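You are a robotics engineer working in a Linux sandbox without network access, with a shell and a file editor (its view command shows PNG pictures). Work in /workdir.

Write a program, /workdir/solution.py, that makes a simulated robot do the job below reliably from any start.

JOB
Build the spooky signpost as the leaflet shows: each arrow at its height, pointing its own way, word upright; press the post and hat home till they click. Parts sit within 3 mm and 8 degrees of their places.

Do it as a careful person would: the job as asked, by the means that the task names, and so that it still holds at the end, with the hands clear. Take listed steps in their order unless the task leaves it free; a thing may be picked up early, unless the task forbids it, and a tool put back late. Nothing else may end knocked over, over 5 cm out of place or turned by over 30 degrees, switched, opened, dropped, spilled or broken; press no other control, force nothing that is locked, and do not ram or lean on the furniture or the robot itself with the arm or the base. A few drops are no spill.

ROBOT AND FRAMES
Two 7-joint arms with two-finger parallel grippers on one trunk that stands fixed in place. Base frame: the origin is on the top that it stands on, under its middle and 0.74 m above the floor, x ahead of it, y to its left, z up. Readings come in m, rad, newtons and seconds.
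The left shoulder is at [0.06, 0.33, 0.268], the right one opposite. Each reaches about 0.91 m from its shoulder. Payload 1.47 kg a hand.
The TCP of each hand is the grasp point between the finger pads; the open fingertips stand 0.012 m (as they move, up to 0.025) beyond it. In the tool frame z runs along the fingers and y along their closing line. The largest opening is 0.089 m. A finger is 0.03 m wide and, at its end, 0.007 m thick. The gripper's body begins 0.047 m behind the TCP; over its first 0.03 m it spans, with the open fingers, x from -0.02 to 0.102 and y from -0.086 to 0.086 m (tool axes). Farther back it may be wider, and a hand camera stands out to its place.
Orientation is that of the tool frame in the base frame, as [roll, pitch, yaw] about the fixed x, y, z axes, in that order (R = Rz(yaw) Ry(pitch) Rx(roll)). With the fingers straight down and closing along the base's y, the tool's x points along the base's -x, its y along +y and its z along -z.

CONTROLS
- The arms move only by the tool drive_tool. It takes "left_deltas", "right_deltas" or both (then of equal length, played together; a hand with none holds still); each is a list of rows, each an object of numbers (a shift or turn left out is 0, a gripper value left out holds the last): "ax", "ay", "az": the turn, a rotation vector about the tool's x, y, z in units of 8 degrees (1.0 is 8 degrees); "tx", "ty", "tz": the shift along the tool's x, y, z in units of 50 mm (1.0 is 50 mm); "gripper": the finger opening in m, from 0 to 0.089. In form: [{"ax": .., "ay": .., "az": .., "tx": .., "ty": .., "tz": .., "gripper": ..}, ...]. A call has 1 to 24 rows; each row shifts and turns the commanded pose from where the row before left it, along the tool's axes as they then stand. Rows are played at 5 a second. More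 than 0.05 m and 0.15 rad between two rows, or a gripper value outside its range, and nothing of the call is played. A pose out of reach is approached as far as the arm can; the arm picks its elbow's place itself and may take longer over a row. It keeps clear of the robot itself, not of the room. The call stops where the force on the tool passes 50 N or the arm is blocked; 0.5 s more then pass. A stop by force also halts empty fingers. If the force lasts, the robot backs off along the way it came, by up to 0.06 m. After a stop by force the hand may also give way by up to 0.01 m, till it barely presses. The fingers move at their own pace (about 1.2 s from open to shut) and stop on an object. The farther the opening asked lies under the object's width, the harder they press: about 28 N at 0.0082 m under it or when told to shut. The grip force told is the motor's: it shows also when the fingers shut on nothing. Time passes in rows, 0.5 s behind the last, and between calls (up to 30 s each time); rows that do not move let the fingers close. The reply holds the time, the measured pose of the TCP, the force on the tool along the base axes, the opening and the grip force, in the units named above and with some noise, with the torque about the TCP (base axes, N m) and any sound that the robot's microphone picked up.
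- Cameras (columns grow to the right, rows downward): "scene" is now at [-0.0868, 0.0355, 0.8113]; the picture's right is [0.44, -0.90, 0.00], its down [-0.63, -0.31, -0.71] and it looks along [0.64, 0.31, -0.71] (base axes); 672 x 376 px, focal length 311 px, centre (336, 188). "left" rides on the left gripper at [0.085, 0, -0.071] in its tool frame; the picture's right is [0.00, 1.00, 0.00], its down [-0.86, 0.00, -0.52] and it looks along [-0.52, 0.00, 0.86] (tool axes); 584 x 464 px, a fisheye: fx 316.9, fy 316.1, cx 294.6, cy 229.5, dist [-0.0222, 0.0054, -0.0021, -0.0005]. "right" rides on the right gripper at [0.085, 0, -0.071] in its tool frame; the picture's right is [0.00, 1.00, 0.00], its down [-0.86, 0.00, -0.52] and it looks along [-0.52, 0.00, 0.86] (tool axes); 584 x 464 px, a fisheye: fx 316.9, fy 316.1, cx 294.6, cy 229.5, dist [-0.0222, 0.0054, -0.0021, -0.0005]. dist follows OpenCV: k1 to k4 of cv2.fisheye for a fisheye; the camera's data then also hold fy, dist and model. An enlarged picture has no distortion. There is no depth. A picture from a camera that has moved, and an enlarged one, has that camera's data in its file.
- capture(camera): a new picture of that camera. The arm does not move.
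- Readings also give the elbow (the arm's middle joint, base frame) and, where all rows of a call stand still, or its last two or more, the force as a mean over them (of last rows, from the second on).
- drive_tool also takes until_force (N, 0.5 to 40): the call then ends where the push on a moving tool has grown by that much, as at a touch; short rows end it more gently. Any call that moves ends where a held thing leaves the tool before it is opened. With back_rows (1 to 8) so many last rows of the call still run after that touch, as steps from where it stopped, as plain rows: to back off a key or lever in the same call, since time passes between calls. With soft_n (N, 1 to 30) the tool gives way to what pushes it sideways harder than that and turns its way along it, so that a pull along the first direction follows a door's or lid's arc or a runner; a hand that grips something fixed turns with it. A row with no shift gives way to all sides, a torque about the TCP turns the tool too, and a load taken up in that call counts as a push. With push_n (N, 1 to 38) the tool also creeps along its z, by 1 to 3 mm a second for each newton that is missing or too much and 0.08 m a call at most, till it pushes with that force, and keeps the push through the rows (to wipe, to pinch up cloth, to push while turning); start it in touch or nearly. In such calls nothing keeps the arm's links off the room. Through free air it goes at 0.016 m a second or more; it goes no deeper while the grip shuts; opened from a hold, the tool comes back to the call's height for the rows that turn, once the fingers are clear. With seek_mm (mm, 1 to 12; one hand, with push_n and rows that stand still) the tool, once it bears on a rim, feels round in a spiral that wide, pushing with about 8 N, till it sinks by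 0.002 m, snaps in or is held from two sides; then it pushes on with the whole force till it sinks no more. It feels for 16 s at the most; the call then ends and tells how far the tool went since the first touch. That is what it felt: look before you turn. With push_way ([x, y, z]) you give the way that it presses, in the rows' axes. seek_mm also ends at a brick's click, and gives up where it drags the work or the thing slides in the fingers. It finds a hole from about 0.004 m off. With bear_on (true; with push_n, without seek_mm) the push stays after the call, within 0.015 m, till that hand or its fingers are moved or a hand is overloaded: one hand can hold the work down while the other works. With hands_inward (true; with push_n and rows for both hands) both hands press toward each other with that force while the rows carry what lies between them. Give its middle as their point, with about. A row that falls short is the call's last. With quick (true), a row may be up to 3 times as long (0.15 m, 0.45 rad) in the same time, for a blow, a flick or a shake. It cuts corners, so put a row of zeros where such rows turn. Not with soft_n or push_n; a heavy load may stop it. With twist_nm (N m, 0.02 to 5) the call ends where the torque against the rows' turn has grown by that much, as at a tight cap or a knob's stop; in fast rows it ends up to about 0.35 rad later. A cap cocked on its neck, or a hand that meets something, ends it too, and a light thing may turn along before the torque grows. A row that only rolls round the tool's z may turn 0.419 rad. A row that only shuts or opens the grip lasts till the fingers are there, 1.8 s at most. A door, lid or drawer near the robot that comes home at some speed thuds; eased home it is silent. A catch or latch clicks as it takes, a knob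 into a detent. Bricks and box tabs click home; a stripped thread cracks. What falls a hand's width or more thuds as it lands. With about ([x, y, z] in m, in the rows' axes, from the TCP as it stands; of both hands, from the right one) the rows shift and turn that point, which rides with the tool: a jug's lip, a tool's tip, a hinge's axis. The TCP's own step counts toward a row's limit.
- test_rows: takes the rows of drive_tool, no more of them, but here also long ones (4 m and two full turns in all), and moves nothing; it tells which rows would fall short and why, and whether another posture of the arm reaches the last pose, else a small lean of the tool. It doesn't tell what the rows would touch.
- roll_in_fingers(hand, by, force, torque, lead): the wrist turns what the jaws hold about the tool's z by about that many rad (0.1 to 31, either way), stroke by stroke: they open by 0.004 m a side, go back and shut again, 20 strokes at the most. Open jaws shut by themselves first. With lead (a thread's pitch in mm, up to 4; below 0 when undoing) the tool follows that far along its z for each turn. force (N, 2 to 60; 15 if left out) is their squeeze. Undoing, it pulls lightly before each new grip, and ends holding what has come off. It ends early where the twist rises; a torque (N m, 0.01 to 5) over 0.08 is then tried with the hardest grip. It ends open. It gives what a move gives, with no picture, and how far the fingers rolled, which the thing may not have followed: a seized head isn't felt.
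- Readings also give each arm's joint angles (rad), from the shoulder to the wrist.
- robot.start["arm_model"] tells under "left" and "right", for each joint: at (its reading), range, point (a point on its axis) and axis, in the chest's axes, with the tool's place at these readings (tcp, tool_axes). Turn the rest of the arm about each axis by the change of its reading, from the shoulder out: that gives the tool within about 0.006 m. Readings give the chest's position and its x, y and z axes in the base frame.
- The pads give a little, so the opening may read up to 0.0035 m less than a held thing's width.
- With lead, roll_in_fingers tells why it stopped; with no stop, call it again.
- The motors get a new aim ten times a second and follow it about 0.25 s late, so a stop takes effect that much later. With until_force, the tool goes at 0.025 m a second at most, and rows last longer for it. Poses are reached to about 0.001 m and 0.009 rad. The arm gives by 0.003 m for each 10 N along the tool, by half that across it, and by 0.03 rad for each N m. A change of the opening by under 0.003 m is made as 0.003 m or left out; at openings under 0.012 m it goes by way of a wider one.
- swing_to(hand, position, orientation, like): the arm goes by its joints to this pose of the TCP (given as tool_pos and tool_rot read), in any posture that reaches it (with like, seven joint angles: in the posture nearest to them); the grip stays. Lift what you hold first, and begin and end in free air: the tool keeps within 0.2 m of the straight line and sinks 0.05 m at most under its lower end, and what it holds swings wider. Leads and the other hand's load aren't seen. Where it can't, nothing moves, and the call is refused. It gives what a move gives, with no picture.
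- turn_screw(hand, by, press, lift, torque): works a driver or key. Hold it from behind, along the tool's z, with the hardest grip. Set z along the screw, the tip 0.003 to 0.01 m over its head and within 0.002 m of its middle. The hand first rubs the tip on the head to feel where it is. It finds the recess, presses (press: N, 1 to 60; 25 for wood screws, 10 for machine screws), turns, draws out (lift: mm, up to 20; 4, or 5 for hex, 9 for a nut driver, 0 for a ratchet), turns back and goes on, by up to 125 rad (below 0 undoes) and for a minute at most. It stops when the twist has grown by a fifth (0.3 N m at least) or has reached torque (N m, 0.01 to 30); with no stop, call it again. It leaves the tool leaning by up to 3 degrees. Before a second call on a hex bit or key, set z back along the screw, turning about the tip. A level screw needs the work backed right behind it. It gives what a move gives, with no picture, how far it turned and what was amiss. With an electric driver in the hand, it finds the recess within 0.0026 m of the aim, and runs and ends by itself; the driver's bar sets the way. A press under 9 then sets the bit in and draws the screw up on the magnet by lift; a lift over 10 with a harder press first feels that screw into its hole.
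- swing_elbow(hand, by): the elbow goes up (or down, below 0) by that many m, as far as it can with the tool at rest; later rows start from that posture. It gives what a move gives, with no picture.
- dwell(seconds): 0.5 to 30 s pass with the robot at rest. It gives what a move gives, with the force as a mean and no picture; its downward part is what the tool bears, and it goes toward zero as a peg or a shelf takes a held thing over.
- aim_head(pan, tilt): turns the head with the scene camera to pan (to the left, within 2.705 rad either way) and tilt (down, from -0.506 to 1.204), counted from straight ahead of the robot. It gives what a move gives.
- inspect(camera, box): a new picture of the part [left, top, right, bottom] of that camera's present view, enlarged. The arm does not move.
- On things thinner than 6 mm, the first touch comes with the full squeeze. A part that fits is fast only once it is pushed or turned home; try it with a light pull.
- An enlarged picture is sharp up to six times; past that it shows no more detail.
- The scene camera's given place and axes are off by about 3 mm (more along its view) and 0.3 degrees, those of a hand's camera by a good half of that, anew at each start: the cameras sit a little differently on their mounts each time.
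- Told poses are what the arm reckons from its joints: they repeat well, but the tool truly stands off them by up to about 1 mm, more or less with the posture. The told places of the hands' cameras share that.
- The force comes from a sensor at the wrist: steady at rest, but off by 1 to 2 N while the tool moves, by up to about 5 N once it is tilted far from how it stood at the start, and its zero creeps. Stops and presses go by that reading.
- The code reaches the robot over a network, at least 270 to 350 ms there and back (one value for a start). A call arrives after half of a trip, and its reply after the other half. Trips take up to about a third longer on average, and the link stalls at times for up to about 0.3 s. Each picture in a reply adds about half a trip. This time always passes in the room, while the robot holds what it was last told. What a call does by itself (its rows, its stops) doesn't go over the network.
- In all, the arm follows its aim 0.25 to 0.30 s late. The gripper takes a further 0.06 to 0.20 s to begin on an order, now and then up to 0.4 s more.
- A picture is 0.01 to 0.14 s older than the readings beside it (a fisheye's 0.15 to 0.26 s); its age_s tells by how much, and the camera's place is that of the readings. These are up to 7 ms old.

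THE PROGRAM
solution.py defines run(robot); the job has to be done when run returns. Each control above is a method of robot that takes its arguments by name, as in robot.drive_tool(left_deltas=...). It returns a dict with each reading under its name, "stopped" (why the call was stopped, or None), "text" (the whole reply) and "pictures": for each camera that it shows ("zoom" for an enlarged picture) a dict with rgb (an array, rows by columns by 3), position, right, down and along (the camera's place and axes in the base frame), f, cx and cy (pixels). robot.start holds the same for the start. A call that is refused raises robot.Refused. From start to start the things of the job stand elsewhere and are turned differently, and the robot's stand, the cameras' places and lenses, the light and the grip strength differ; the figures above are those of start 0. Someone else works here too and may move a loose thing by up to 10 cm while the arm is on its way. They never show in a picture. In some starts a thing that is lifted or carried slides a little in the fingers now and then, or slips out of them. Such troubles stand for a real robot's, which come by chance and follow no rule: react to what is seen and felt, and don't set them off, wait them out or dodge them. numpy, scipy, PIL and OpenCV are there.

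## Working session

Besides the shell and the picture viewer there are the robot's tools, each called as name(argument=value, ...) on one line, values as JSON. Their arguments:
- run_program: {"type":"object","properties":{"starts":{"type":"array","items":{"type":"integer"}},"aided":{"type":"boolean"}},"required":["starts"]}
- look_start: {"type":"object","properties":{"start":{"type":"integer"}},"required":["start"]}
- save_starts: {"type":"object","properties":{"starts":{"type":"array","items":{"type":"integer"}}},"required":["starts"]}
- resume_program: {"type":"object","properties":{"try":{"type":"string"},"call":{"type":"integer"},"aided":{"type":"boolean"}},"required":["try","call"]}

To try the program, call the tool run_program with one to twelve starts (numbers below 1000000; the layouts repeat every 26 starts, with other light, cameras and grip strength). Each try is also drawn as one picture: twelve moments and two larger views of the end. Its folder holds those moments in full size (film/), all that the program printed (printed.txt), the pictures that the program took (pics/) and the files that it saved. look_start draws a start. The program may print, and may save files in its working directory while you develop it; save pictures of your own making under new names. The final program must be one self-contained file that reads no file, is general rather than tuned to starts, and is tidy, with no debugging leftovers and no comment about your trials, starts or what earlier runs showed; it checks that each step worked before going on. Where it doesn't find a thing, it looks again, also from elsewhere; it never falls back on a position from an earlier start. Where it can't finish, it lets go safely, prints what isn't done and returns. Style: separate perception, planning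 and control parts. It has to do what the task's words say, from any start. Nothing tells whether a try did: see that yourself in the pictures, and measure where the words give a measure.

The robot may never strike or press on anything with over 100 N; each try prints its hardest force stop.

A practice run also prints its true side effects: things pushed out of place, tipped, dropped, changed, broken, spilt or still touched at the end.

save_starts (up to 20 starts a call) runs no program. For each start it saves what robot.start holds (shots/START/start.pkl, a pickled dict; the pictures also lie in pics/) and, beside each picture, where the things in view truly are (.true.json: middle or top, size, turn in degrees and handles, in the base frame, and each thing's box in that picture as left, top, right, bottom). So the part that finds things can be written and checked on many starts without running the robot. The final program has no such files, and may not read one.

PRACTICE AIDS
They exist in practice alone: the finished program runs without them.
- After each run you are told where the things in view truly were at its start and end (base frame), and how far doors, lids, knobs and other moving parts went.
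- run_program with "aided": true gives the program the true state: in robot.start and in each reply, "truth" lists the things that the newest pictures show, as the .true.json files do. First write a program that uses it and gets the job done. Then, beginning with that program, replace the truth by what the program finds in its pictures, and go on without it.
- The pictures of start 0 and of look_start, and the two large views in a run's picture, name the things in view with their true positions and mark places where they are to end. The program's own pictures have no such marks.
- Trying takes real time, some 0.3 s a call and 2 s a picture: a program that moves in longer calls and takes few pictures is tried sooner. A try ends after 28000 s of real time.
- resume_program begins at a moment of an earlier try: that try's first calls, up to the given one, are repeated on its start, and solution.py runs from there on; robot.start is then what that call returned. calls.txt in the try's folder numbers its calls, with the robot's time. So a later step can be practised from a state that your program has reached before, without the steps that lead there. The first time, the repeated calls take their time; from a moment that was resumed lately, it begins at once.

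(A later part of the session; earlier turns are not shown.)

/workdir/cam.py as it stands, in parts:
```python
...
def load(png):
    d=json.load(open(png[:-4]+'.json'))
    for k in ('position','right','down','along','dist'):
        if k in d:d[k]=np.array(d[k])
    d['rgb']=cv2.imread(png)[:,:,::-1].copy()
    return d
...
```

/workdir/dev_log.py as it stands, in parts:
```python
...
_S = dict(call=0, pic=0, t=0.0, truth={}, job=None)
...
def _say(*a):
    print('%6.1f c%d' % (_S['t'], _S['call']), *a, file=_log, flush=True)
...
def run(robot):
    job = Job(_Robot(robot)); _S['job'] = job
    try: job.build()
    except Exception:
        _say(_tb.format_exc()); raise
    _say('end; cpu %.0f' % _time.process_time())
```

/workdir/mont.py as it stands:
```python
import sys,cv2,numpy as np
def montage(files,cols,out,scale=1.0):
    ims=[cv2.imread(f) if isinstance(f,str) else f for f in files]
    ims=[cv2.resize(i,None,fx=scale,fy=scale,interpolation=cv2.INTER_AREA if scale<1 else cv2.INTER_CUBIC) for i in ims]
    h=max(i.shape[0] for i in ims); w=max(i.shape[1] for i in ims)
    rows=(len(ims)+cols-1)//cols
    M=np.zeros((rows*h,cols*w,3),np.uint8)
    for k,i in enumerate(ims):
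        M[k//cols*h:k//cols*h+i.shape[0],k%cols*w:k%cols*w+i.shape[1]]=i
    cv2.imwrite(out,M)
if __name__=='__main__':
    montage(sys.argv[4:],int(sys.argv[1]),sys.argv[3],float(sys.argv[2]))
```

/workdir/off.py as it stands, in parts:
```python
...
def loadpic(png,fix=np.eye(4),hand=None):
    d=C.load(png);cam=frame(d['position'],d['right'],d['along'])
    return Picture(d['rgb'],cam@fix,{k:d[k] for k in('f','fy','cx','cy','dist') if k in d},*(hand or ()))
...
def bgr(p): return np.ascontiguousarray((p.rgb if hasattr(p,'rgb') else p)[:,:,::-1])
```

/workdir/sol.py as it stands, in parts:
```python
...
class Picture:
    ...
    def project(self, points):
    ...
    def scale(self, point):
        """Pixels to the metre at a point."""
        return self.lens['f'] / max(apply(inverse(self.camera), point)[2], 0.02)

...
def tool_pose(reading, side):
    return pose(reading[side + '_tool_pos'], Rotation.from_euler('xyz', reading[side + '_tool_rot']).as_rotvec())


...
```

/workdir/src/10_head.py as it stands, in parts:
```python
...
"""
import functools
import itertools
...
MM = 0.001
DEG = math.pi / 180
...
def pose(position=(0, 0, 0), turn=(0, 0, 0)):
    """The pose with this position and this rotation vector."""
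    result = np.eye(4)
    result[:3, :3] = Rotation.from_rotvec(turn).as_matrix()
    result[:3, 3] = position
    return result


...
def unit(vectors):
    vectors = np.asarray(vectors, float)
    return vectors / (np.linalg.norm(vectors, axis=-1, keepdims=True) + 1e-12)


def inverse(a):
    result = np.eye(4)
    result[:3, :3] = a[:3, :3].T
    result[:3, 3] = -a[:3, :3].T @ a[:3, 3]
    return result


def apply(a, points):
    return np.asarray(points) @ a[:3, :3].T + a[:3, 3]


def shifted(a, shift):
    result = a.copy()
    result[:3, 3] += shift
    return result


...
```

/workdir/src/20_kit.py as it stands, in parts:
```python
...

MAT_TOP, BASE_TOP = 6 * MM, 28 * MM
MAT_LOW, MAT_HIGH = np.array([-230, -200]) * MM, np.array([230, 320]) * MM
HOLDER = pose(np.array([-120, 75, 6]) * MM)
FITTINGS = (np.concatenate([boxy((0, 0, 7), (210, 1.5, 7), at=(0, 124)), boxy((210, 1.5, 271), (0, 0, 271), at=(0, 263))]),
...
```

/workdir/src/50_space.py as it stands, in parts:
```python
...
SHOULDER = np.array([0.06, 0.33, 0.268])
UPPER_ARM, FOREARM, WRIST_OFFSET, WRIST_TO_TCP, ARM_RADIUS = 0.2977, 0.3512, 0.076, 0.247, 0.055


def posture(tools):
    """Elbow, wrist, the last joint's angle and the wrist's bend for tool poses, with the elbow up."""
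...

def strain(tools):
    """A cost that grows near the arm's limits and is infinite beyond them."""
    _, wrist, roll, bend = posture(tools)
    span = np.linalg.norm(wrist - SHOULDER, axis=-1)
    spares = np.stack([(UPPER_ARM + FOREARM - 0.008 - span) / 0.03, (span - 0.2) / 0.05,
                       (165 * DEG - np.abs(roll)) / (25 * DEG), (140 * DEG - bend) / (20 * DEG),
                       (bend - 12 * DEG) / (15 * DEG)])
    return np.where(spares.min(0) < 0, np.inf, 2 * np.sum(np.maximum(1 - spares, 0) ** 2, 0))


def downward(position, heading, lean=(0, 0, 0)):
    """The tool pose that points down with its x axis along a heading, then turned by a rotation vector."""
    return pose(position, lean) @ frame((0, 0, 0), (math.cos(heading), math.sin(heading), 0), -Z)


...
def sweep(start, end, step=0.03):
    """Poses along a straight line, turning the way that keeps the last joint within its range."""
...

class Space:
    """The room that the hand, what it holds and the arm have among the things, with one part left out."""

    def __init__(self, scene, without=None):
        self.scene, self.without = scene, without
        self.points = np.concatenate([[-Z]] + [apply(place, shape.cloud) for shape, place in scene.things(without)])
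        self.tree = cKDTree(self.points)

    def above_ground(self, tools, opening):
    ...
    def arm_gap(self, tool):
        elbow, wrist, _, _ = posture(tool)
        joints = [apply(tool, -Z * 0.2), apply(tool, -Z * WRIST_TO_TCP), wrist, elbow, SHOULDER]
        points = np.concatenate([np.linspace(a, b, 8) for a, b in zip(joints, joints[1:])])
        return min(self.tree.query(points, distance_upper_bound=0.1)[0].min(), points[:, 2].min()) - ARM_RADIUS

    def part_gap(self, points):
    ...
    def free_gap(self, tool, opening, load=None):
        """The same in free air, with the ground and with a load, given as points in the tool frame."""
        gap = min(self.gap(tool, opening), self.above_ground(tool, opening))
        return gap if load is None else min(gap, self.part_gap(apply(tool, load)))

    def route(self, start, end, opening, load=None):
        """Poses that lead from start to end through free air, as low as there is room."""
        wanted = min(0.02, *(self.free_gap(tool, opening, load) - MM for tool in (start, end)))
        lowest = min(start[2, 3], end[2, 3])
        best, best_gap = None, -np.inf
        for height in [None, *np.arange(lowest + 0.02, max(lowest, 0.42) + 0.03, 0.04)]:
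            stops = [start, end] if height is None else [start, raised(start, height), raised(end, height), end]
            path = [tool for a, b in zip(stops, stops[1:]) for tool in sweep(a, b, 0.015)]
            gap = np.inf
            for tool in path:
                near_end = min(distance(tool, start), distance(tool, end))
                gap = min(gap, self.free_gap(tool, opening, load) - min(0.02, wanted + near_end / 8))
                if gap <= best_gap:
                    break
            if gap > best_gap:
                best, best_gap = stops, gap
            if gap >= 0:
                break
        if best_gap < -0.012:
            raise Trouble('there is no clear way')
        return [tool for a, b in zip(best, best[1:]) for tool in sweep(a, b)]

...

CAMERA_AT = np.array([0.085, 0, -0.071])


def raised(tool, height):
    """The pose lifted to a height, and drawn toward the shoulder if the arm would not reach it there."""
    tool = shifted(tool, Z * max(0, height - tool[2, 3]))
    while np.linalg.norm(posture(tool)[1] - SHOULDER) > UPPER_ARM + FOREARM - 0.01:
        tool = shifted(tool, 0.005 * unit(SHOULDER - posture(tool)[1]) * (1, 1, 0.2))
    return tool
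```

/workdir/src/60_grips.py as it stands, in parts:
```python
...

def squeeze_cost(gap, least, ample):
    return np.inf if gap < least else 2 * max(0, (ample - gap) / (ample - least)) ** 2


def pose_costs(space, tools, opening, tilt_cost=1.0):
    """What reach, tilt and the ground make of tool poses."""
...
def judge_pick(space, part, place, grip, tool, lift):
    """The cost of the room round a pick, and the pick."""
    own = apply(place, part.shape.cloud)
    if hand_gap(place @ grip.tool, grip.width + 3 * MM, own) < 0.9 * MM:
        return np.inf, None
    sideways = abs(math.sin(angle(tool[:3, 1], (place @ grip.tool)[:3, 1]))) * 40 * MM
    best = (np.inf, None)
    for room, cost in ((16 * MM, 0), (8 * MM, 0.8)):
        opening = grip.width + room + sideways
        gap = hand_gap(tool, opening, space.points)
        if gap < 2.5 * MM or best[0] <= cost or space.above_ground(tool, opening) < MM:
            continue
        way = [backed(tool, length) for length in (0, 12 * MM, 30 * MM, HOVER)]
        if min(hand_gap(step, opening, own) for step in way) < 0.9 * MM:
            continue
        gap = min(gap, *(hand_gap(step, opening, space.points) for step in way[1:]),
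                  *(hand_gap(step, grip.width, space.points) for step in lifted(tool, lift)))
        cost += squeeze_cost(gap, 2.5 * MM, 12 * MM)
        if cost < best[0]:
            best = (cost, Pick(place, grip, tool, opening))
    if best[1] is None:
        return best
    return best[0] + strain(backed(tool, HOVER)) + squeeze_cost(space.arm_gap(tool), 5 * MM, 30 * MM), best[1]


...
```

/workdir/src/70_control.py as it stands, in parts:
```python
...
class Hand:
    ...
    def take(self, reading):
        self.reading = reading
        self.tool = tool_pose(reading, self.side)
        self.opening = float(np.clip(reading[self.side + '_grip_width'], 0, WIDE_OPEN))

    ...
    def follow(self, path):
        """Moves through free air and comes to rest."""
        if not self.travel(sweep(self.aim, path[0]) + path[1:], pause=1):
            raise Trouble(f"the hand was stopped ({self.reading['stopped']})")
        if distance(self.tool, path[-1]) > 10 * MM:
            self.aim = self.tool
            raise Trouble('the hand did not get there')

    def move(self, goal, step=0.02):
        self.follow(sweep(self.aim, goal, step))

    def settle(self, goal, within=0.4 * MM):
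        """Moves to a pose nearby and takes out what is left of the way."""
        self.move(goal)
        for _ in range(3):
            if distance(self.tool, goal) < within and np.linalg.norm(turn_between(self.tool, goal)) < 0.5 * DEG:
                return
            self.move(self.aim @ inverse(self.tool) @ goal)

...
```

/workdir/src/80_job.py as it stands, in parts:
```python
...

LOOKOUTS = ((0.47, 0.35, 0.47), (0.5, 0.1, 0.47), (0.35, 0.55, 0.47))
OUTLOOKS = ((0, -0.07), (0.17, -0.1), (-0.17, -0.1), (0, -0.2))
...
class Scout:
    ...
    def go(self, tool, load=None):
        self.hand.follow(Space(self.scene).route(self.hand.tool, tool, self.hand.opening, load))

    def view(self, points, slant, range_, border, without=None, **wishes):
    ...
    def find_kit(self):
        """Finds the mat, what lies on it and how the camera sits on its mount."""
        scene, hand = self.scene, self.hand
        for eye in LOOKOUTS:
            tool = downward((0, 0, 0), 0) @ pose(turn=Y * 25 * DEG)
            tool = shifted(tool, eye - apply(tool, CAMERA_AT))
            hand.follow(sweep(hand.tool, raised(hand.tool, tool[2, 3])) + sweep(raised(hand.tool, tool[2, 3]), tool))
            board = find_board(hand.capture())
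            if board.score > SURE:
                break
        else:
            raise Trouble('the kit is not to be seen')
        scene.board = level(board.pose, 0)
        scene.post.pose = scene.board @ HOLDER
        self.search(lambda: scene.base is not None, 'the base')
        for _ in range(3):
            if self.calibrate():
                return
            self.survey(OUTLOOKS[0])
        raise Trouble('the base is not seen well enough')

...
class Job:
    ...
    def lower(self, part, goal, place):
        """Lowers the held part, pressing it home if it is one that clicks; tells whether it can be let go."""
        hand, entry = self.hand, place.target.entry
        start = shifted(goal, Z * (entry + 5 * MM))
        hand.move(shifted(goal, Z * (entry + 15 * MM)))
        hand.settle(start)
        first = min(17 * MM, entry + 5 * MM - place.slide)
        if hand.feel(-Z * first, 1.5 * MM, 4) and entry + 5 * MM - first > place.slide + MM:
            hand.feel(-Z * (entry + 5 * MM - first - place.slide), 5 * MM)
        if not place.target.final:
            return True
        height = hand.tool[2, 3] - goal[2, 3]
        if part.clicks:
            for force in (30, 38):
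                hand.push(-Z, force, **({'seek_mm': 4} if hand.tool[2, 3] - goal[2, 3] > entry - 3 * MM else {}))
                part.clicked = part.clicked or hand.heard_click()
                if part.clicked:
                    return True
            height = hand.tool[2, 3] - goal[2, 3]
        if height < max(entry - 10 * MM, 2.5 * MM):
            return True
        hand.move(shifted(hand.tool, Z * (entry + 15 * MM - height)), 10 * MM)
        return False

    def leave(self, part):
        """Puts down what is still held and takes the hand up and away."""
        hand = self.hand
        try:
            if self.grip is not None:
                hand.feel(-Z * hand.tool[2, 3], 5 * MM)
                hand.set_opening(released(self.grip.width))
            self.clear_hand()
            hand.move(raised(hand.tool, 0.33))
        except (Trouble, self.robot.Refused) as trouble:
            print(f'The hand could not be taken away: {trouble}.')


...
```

View /workdir/v/a.png

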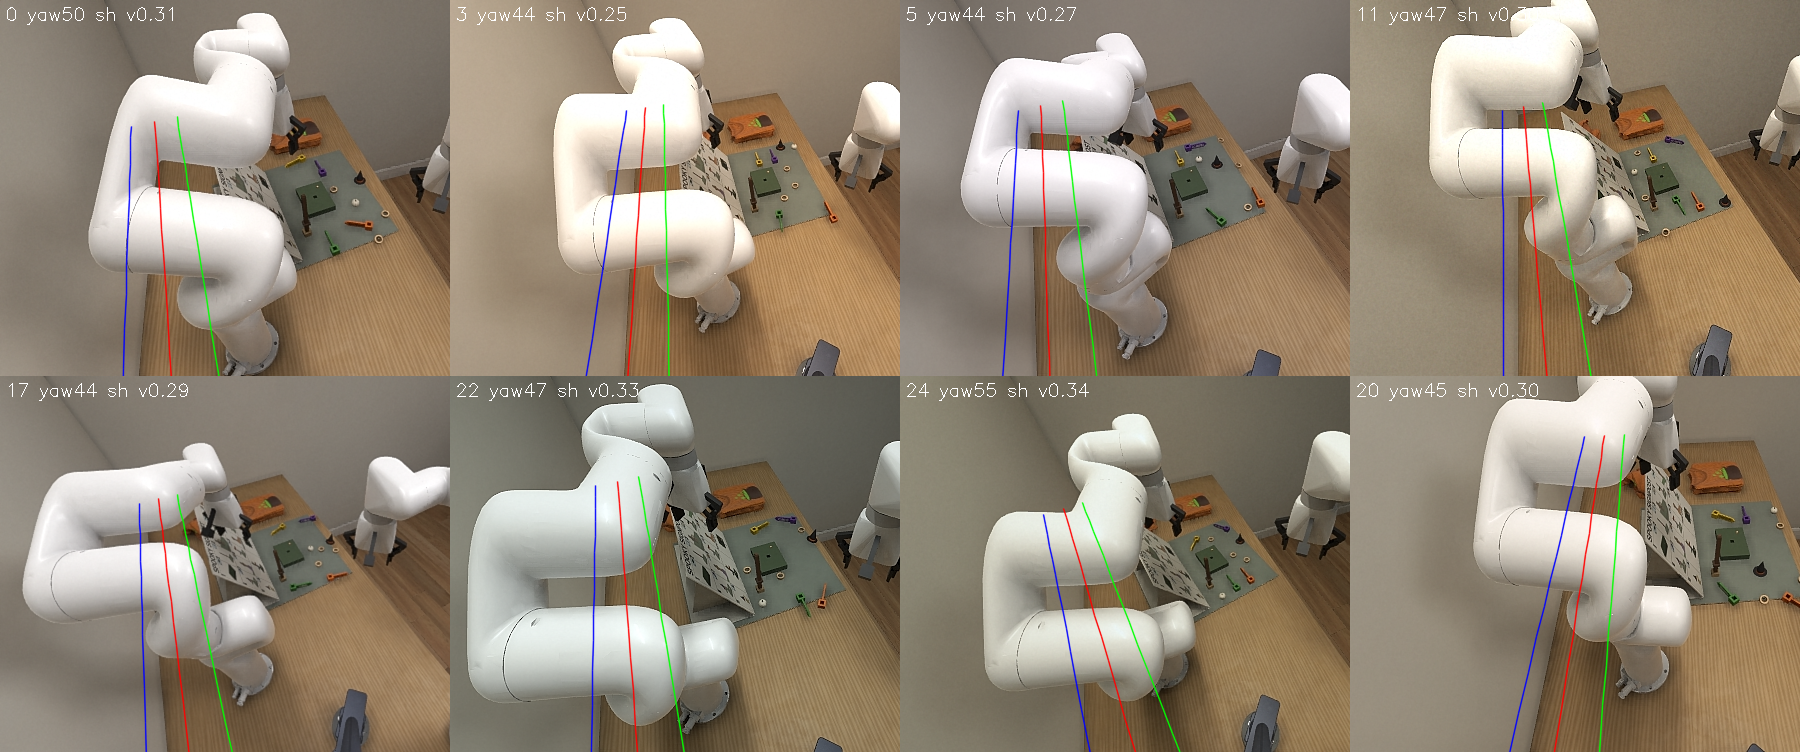

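```bash
cd /workdir && cat > t_arm.py <<'EOF'
from off import *
def body(s,side):
    m=s['arm_model'][side];c=np.array(s['chest position']) if 'chest position' in s else np.array([0,0,.2679])
    P=np.array(m['point'])+c;A=np.array(m['axis']);tcp=np.array(m['tcp'])+c;z=np.array(m['tool_axes'])[:,2]
    z=tool_pose(s,side)[:3,2];e,w=P[3],P[4];a4,a6=A[3],A[5];f=-A[4] if (w-e)@A[4]<0 else A[4];k=tcp-.247*z
    S=[]
    def cap(a,b,r,n=4): S.extend((p,r) for p in np.linspace(a,b,n))
    cap(e-a4*.02,e+a4*.105,.048)
    cap(e+a4*.1,w-f*.3425+a4*.1,.048,3)
    cap(w-f*.3425+a4*.1,w-f*.22+a4*.1,.045,3)
    cap(w-f*.22+a4*.1,w-f*.2,.045,3)
    cap(w-f*.2,w-f*.12,.04,3)
    cap(w-f*.1+a6*.03,w+a6*.075,.04,3)
    cap(w,k,.042,3);cap(k,k+z*.09,.04,3)
    return S
ims=[]
for n in (0,22,5,24):
    s=pickle.load(open(f'shots/{n}/start.pkl','rb'));p=loadpic(f'shots/{n}/pics/000_scene.png');im=cv2.resize((255*(bgr(p)/255.)**1.8).astype(np.uint8),None,fx=1.5,fy=1.5)
    for side in('left','right'):
        for c,r in body(s,side): cv2.circle(im,tuple((p.project(c)*1.5).astype(int)),int(r*p.scale(c)*1.5),(0,0,255),1,cv2.LINE_AA)
    ims.append(im)
montage(ims,2,'v/a.png',1)
EOF
python t_arm.py
```

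```text
(no output)
```

View /workdir/v/a.png

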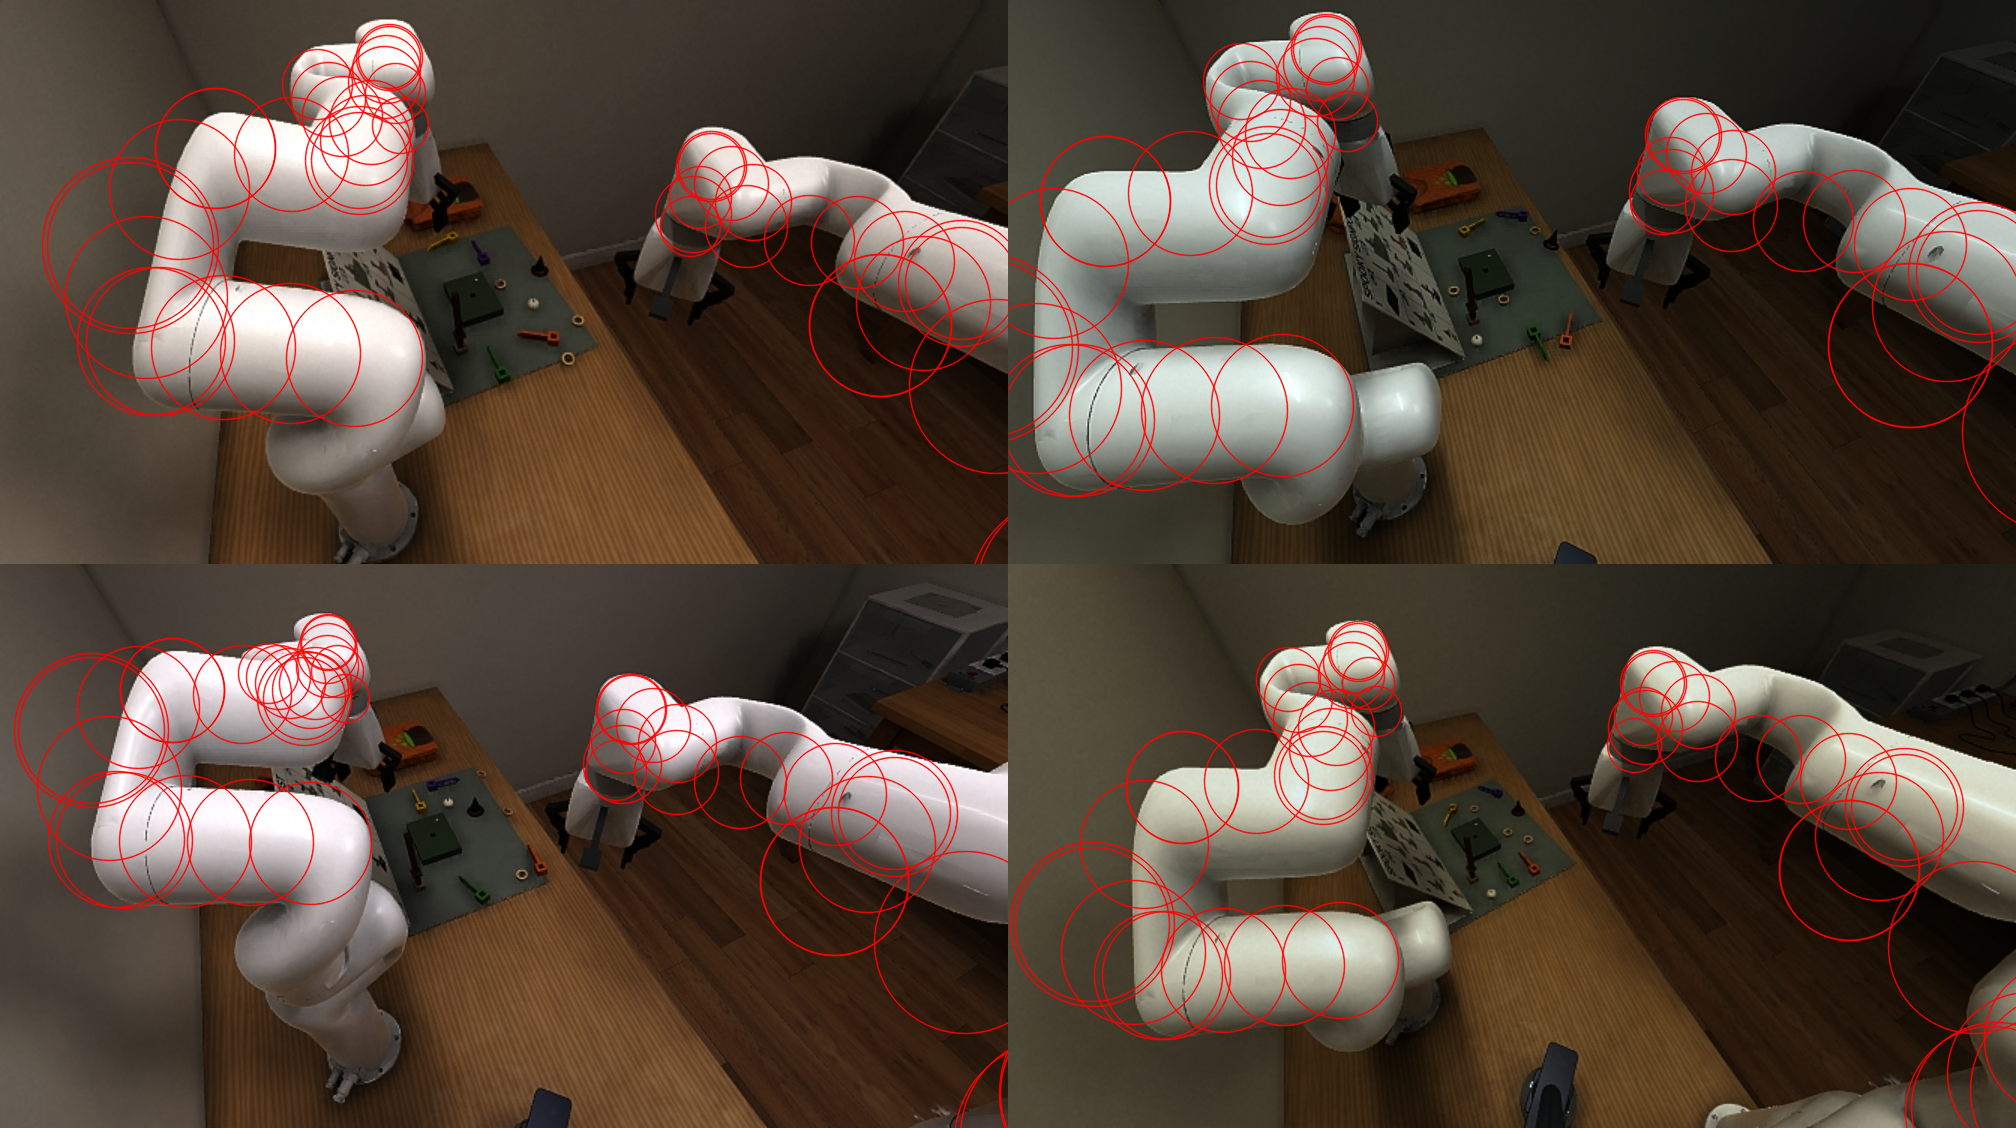

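```bash
cd /workdir
python - <<'EOF'
p='/workdir/src/50_space.py';s=open(p).read()
s=s.replace('''UPPER_ARM, FOREARM, WRIST_OFFSET, WRIST_TO_TCP, ARM_RADIUS = 0.2977, 0.3512, 0.076, 0.247, 0.055
''','''UPPER_ARM, FOREARM, WRIST_OFFSET, WRIST_TO_TCP, ARM_RADIUS = 0.2977, 0.3512, 0.076, 0.247, 0.05
CAMERA_AT = np.array([0.085, 0, -0.071])
''')
s=s.replace('''

CAMERA_AT = np.array([0.085, 0, -0.071])


def raised''','''

def raised''')
s=s.replace('''def strain(tools):''','''def arm_line(tool):
    """Points along the arm's middle, with the housings that stand out to its left."""
    elbow, wrist, _, _ = posture(tool)
    elbow_side, wrist_side = 0.09 * unit(np.cross(Z, wrist - SHOULDER)), 0.065 * unit(np.cross(wrist - elbow, tool[:3, 2]))
    bend, forearm = elbow + 0.4 * (wrist - elbow), elbow + 0.7 * (wrist - elbow)
    stops = [apply(tool, -Z * 0.2), apply(tool, -Z * WRIST_TO_TCP), wrist, wrist + wrist_side, forearm, bend,
             bend + elbow_side, elbow + elbow_side, elbow, SHOULDER]
    return np.concatenate([np.linspace(a, b, 4) for a, b in zip(stops, stops[1:])])


def strain(tools):''')
s=s.replace('''        elbow, wrist, _, _ = posture(tool)
        joints = [apply(tool, -Z * 0.2), apply(tool, -Z * WRIST_TO_TCP), wrist, elbow, SHOULDER]
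        points = np.concatenate([np.linspace(a, b, 8) for a, b in zip(joints, joints[1:])])
        return min(self.tree.query(points, distance_upper_bound=0.1)[0].min(), points[:, 2].min()) - ARM_RADIUS
''','''        points = arm_line(tool)
        things = self.tree.query(points, distance_upper_bound=0.12)[0].min()
        return min(min(things, points[:, 2].min()) - ARM_RADIUS, self.wall_gap(points))

    def wall_gap(self, points):
        return WALL - apply(inverse(self.scene.board), points)[:, 1].max() - ARM_RADIUS

    def raised(self, tool, height):
        """The pose lifted to a height, and shifted if the arm would not reach it there or would come near the wall."""
        tool = shifted(tool, Z * max(0, height - tool[2, 3]))
        for _ in range(60):
            outward = posture(tool)[1] - SHOULDER
            if np.linalg.norm(outward) > UPPER_ARM + FOREARM - 0.01:
                tool = shifted(tool, -0.005 * unit(outward) * (1, 1, 0.2))
            elif self.wall_gap(arm_line(tool)) < 0.025:
                tool = shifted(tool, 0.005 * unit(outward * (1, 1, 0)))
            else:
                break
        return tool
''')
s=s.replace("[start, raised(start, height), raised(end, height), end]","[start, self.raised(start, height), self.raised(end, height), end]")
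s=s.replace('''                continue
            if subject is not None:''','''                continue
            cost += squeeze_cost(self.arm_gap(tool), 0, 0.06)
            if subject is not None:''')
i=s.index('\n\ndef raised(tool, height)');s=s[:i]
s=s.replace('''class Space:''','''def squeeze_cost(gap, least, ample):
    return np.inf if gap < least else 2 * max(0, (ample - gap) / (ample - least)) ** 2


class Space:''')
open(p,'w').write(s)
p='/workdir/src/60_grips.py';s=open(p).read()
s=s.replace('''def squeeze_cost(gap, least, ample):
    return np.inf if gap < least else 2 * max(0, (ample - gap) / (ample - least)) ** 2


''','')
open(p,'w').write(s)
p='/workdir/src/20_kit.py';s=open(p).read()
s=s.replace('''HOLDER = pose(''','''WALL = 0.55
HOLDER = pose(''')
s=s.replace('''
MAT_TOP, BASE_TOP''','''
# The board's frame lies on the table under the base's place on the mat, with y toward the leaflet and the wall behind it.
MAT_TOP, BASE_TOP''',1)
open(p,'w').write(s)
p='/workdir/src/70_control.py';s=open(p).read()
s=s.replace('''    def settle(self''','''    def tuck_elbow(self):
        """Keeps the upper arm rolled so that the elbow leans away from the wall as it goes back; needs free air."""
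        angles = np.array(self.reading[self.side + '_joint angles'])
        if not 0.05 < angles[2] < 0.55:
            like = angles + (0.3 - angles[2]) * np.array([-1, 0, 1, 0, 0, 0, 0])
            turn = Rotation.from_matrix(self.aim[:3, :3]).as_euler('xyz')
            with contextlib.suppress(self.robot.Refused):
                self.take(self.robot.swing_to(hand=self.side, position=self.aim[:3, 3].tolist(),
                                              orientation=turn.tolist(), like=like.tolist()))
                self.aim = self.tool

    def settle(self''')
open(p,'w').write(s)
p='/workdir/src/10_head.py';s=open(p).read()
s=s.replace("import functools","import contextlib\nimport functools")
open(p,'w').write(s)
p='/workdir/src/80_job.py';s=open(p).read()
s=s.replace('''        self.hand.follow(Space(self.scene).route(self.hand.tool, tool, self.hand.opening, load))
''','''        """Takes the hand to a pose through free air, minding the elbow on the way."""
        hand, space = self.hand, Space(self.scene)
        path = space.route(hand.tool, tool, hand.opening, load)
        for first in range(0, len(path), 12):
            if space.free_gap(hand.tool, hand.opening, load) > 15 * MM:
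                hand.tuck_elbow()
            hand.follow(path[first:first + 12])
''')
s=s.replace('''LOOKOUTS = ((0.47, 0.35, 0.47), (0.5, 0.1, 0.47), (0.35, 0.55, 0.47))''','''LOOKOUTS = ((0.47, 0.35, 0.46), (0.5, 0.15, 0.46), (0.45, 0.5, 0.46))''')
s=s.replace('''            tool = downward((0, 0, 0), 0) @ pose(turn=Y * 25 * DEG)
            tool = shifted(tool, eye - apply(tool, CAMERA_AT))
            hand.follow(sweep(hand.tool, raised(hand.tool, tool[2, 3])) + sweep(raised(hand.tool, tool[2, 3]), tool))
''','''            tool = downward((0, 0, 0), 110 * DEG) @ pose(turn=Y * 15 * DEG)
            tool = shifted(tool, eye - apply(tool, CAMERA_AT))
            up = shifted(hand.tool, Z * max(0, 0.33 - hand.tool[2, 3]))
            hand.follow(sweep(hand.tool, up) + sweep(up, tool))
''')
s=s.replace("hand.move(raised(hand.tool, 0.33))","self.scout.go(Space(self.scene).raised(hand.tool, 0.3))")
s=s.replace('''            for force in (30, 38):
''','''            for force in (14, 20, 26, 32, 38, 38):
''')
open(p,'w').write(s)
p='/workdir/dev_log.py';s=open(p).read()
s=s.replace('''            return r
        return g''','''            if name in ('drive_tool', 'swing_to') and _S['job'] and _S['job'].scene.board is not None:
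                q = np.array(r['left_joint angles']); e = np.array(r['left_elbow']); b = _S['job'].scene.board
                side = np.array([-math.sin(-q[0] - q[2]), math.cos(-q[0] - q[2]), 0]); v = apply(inverse(b), e + 0.09 * side)[1] + 0.05
                _S['v'] = max(_S.get('v', 0), v)
                if name == 'swing_to' or v > 0.52 or abs(q[6]) > 3: _say('  ', name, 'q', np.round(q, 2).tolist(), 'wall v %.3f' % v, r['stopped'] or '', 'off', (tool_pose(r, 'left') - _S['job'].hand.aim)[:3, 3] * 1000)
            return r
        return g''')
s=s.replace("_say('end; cpu %.0f' % _time.process_time())","_say('end; cpu %.0f, wall v %.3f' % (_time.process_time(), _S.get('v', 0)))")
open(p,'w').write(s)
EOF
./build.sh dev_log.py && python - <<'EOF'
from off import *
for eye in LOOKOUTS:
    tool = downward((0, 0, 0), 110 * DEG) @ pose(turn=Y * 15 * DEG)
    tool = shifted(tool, eye - apply(tool, CAMERA_AT));print(tool[:3,3],posture(tool),strain(tool))
EOF
```

```text
[0.49 0.29 0.37] (array([0.1 , 0.32, 0.56]), array([0.44, 0.24, 0.62]), np.float64(2.09578440021036), np.float64(1.866304083691121)) 0.0
[0.52 0.09 0.37] (array([0.19, 0.24, 0.52]), array([0.48, 0.06, 0.62]), np.float64(2.4157656262078238), np.float64(2.0711321283841477)) 0.0
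[0.47 0.44 0.37] (array([0.07, 0.33, 0.57]), array([0.42, 0.37, 0.61]), np.float64(1.771509270190483), np.float64(1.7614518249123412)) 0.0
```

run_program(starts=[52], aided=true)

```text
start 52: the program crashed; ended at 1124 s after 614 calls; force stops 0; side effects: sign kit hat is still touched; picture: runs/017_start52/film.png
truly, at the start (base frame, m): signpost base middle [0.545, 0.42, 0.021], turned 50.0 degrees; ghost pumpkin middle [0.59, 0.287, 0.019], turned 106.0 degrees; arrow sign middle [0.409, 0.293, 0.016], turned 49.0 degrees; spacer ring middle [0.59, 0.179, 0.011], turned -32.0 degrees; arrow sign middle [0.698, 0.487, 0.016], turned 50.0 degrees; spacer ring middle [0.486, 0.164, 0.009], turned -60.0 degrees; arrow sign middle [0.507, 0.242, 0.016], turned 106.0 degrees; spacer ring middle [0.617, 0.384, 0.011], turned 126.0 degrees; arrow sign middle [0.683, 0.587, 0.016], turned 155.0 degrees; square post middle [0.41, 0.376, 0.095], turned 50.0 degrees; witch hat middle [0.709, 0.321, 0.032], turned -93.0 degrees; spooky signpost leaflet middle [0.377, 0.561, 0.139], turned 50.0 degrees; spooky signpost kit board middle [0.499, 0.459, 0.011], turned 50.0 degrees
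truly, at the end (base frame, m): signpost base middle [0.474, 0.347, 0.03], turned -56.0 degrees; ghost pumpkin middle [0.477, 0.301, 0.046], turned -13.0 degrees; arrow sign middle [0.461, 0.37, 0.095], turned 124.0 degrees; spacer ring middle [0.483, 0.338, 0.135], turned 72.0 degrees; arrow sign middle [0.455, 0.32, 0.121], turned -144.0 degrees; spacer ring middle [0.487, 0.336, 0.165], turned 163.0 degrees; arrow sign middle [0.505, 0.31, 0.146], turned -55.0 degrees; spacer ring middle [0.481, 0.34, 0.105], turned 36.0 degrees; arrow sign middle [0.517, 0.354, 0.178], turned 34.0 degrees; square post middle [0.482, 0.341, 0.112], turned 34.0 degrees; witch hat middle [0.575, 0.394, 0.334], turned 30.0 degrees; spooky signpost kit board middle [0.499, 0.459, 0.011], turned 50.0 degrees; spooky signpost leaflet middle [0.377, 0.561, 0.139], turned 50.0 degrees
 "<frozen runpy>", line 88, in _run_code
  File "solution.py", line 1860, in run
    try: job.build()
         ~~~~~~~~~^^
  File "solution.py", line 1622, in build
    self.complete(part)
    ~~~~~~~~~~~~~^^^^^^
  File "solution.py", line 1816, in g
    try: r = f(*a, **k)
             ~^^^^^^^^^
  File "solution.py", line 1647, in complete
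    if self.deliver(part):
       ~~~~~~~~~~~~^^^^^^
  File "solution.py", line 1816, in g
    try: r = f(*a, **k)
             ~^^^^^^^^^
  File "solution.py", line 1726, in deliver
    self.scout.look_at_signpost(part)
    ~~~~~~~~~~~~~~~~~~~~~~~~~~~^^^^^^
  File "solution.py", line 1586, in look_at_signpost
    self.survey(OUTLOOKS[0])
    ~~~~~~~~~~~^^^^^^^^^^^^^
  File "solution.py", line 1535, in survey
    survey.note_signpost()
    ~~~~~~~~~~~~~~~~~~~~^^
  File "solution.py", line 830, in note_signpost
    fit = best_fit([fit, locate([self.picture], group, guesses, 0.12, FLAT, fittings, tries=6)])
                         ~~~~~~^^^^^^^^^^^^^^^^^^^^^^^^^^^^^^^^^^^^^^^^^^^^^^^^^^^^^^^^^^^^^^^
  File "solution.py", line 1855, in locate
    r = _locate(pictures, shape, *a, **k)
  File "solution.py", line 652, in locate
    starts = sorted((slide(pictures[-1], shape, guess, reach, others, normal) for guess in guesses),
                    key=lambda fit: -fit.score)
  File "solution.py", line 652, in <genexpr>
    starts = sorted((slide(pictures[-1], shape, guess, reach, others, normal) for guess in guesses),
                     ~~~~~^^^^^^^^^^^^^^^^^^^^^^^^^^^^^^^^^^^^^^^^^^^^^^^^^^^
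  File "solution.py", line 639, in slide
    cosine, sine = (sample(part, pixels[:, None] + shifts) for part in picture.edge_field(blur))
    ^^^^^^^^^^^^
  File "solution.py", line 639, in <genexpr>
    cosine, sine = (sample(part, pixels[:, None] + shifts) for part in picture.edge_field(blur))
                    ~~~~~~^^^^^^^^^^^^^^^^^^^^^^^^^^^^^^^^
  File "solution.py", line 493, in sample
    return cv2.remap(image, pixels[..., 0], pixels[..., 1], cv2.INTER_LINEAR, borderMode=cv2.BORDER_REPLICATE)
           ~~~~~~~~~^^^^^^^^^^^^^^^^^^^^^^^^^^^^^^^^^^^^^^^^^^^^^^^^^^^^^^^^^^^^^^^^^^^^^^^^^^^^^^^^^^^^^^^^^^
cv2.error: OpenCV(4.12.0) /io/opencv/modules/imgproc/src/imgwarp.cpp:1713: error: (-215:Assertion failed) dst.cols < SHRT_MAX && dst.rows < SHRT_MAX && src.cols < SHRT_MAX && src.rows < SHRT_MAX in function 'remap'
```

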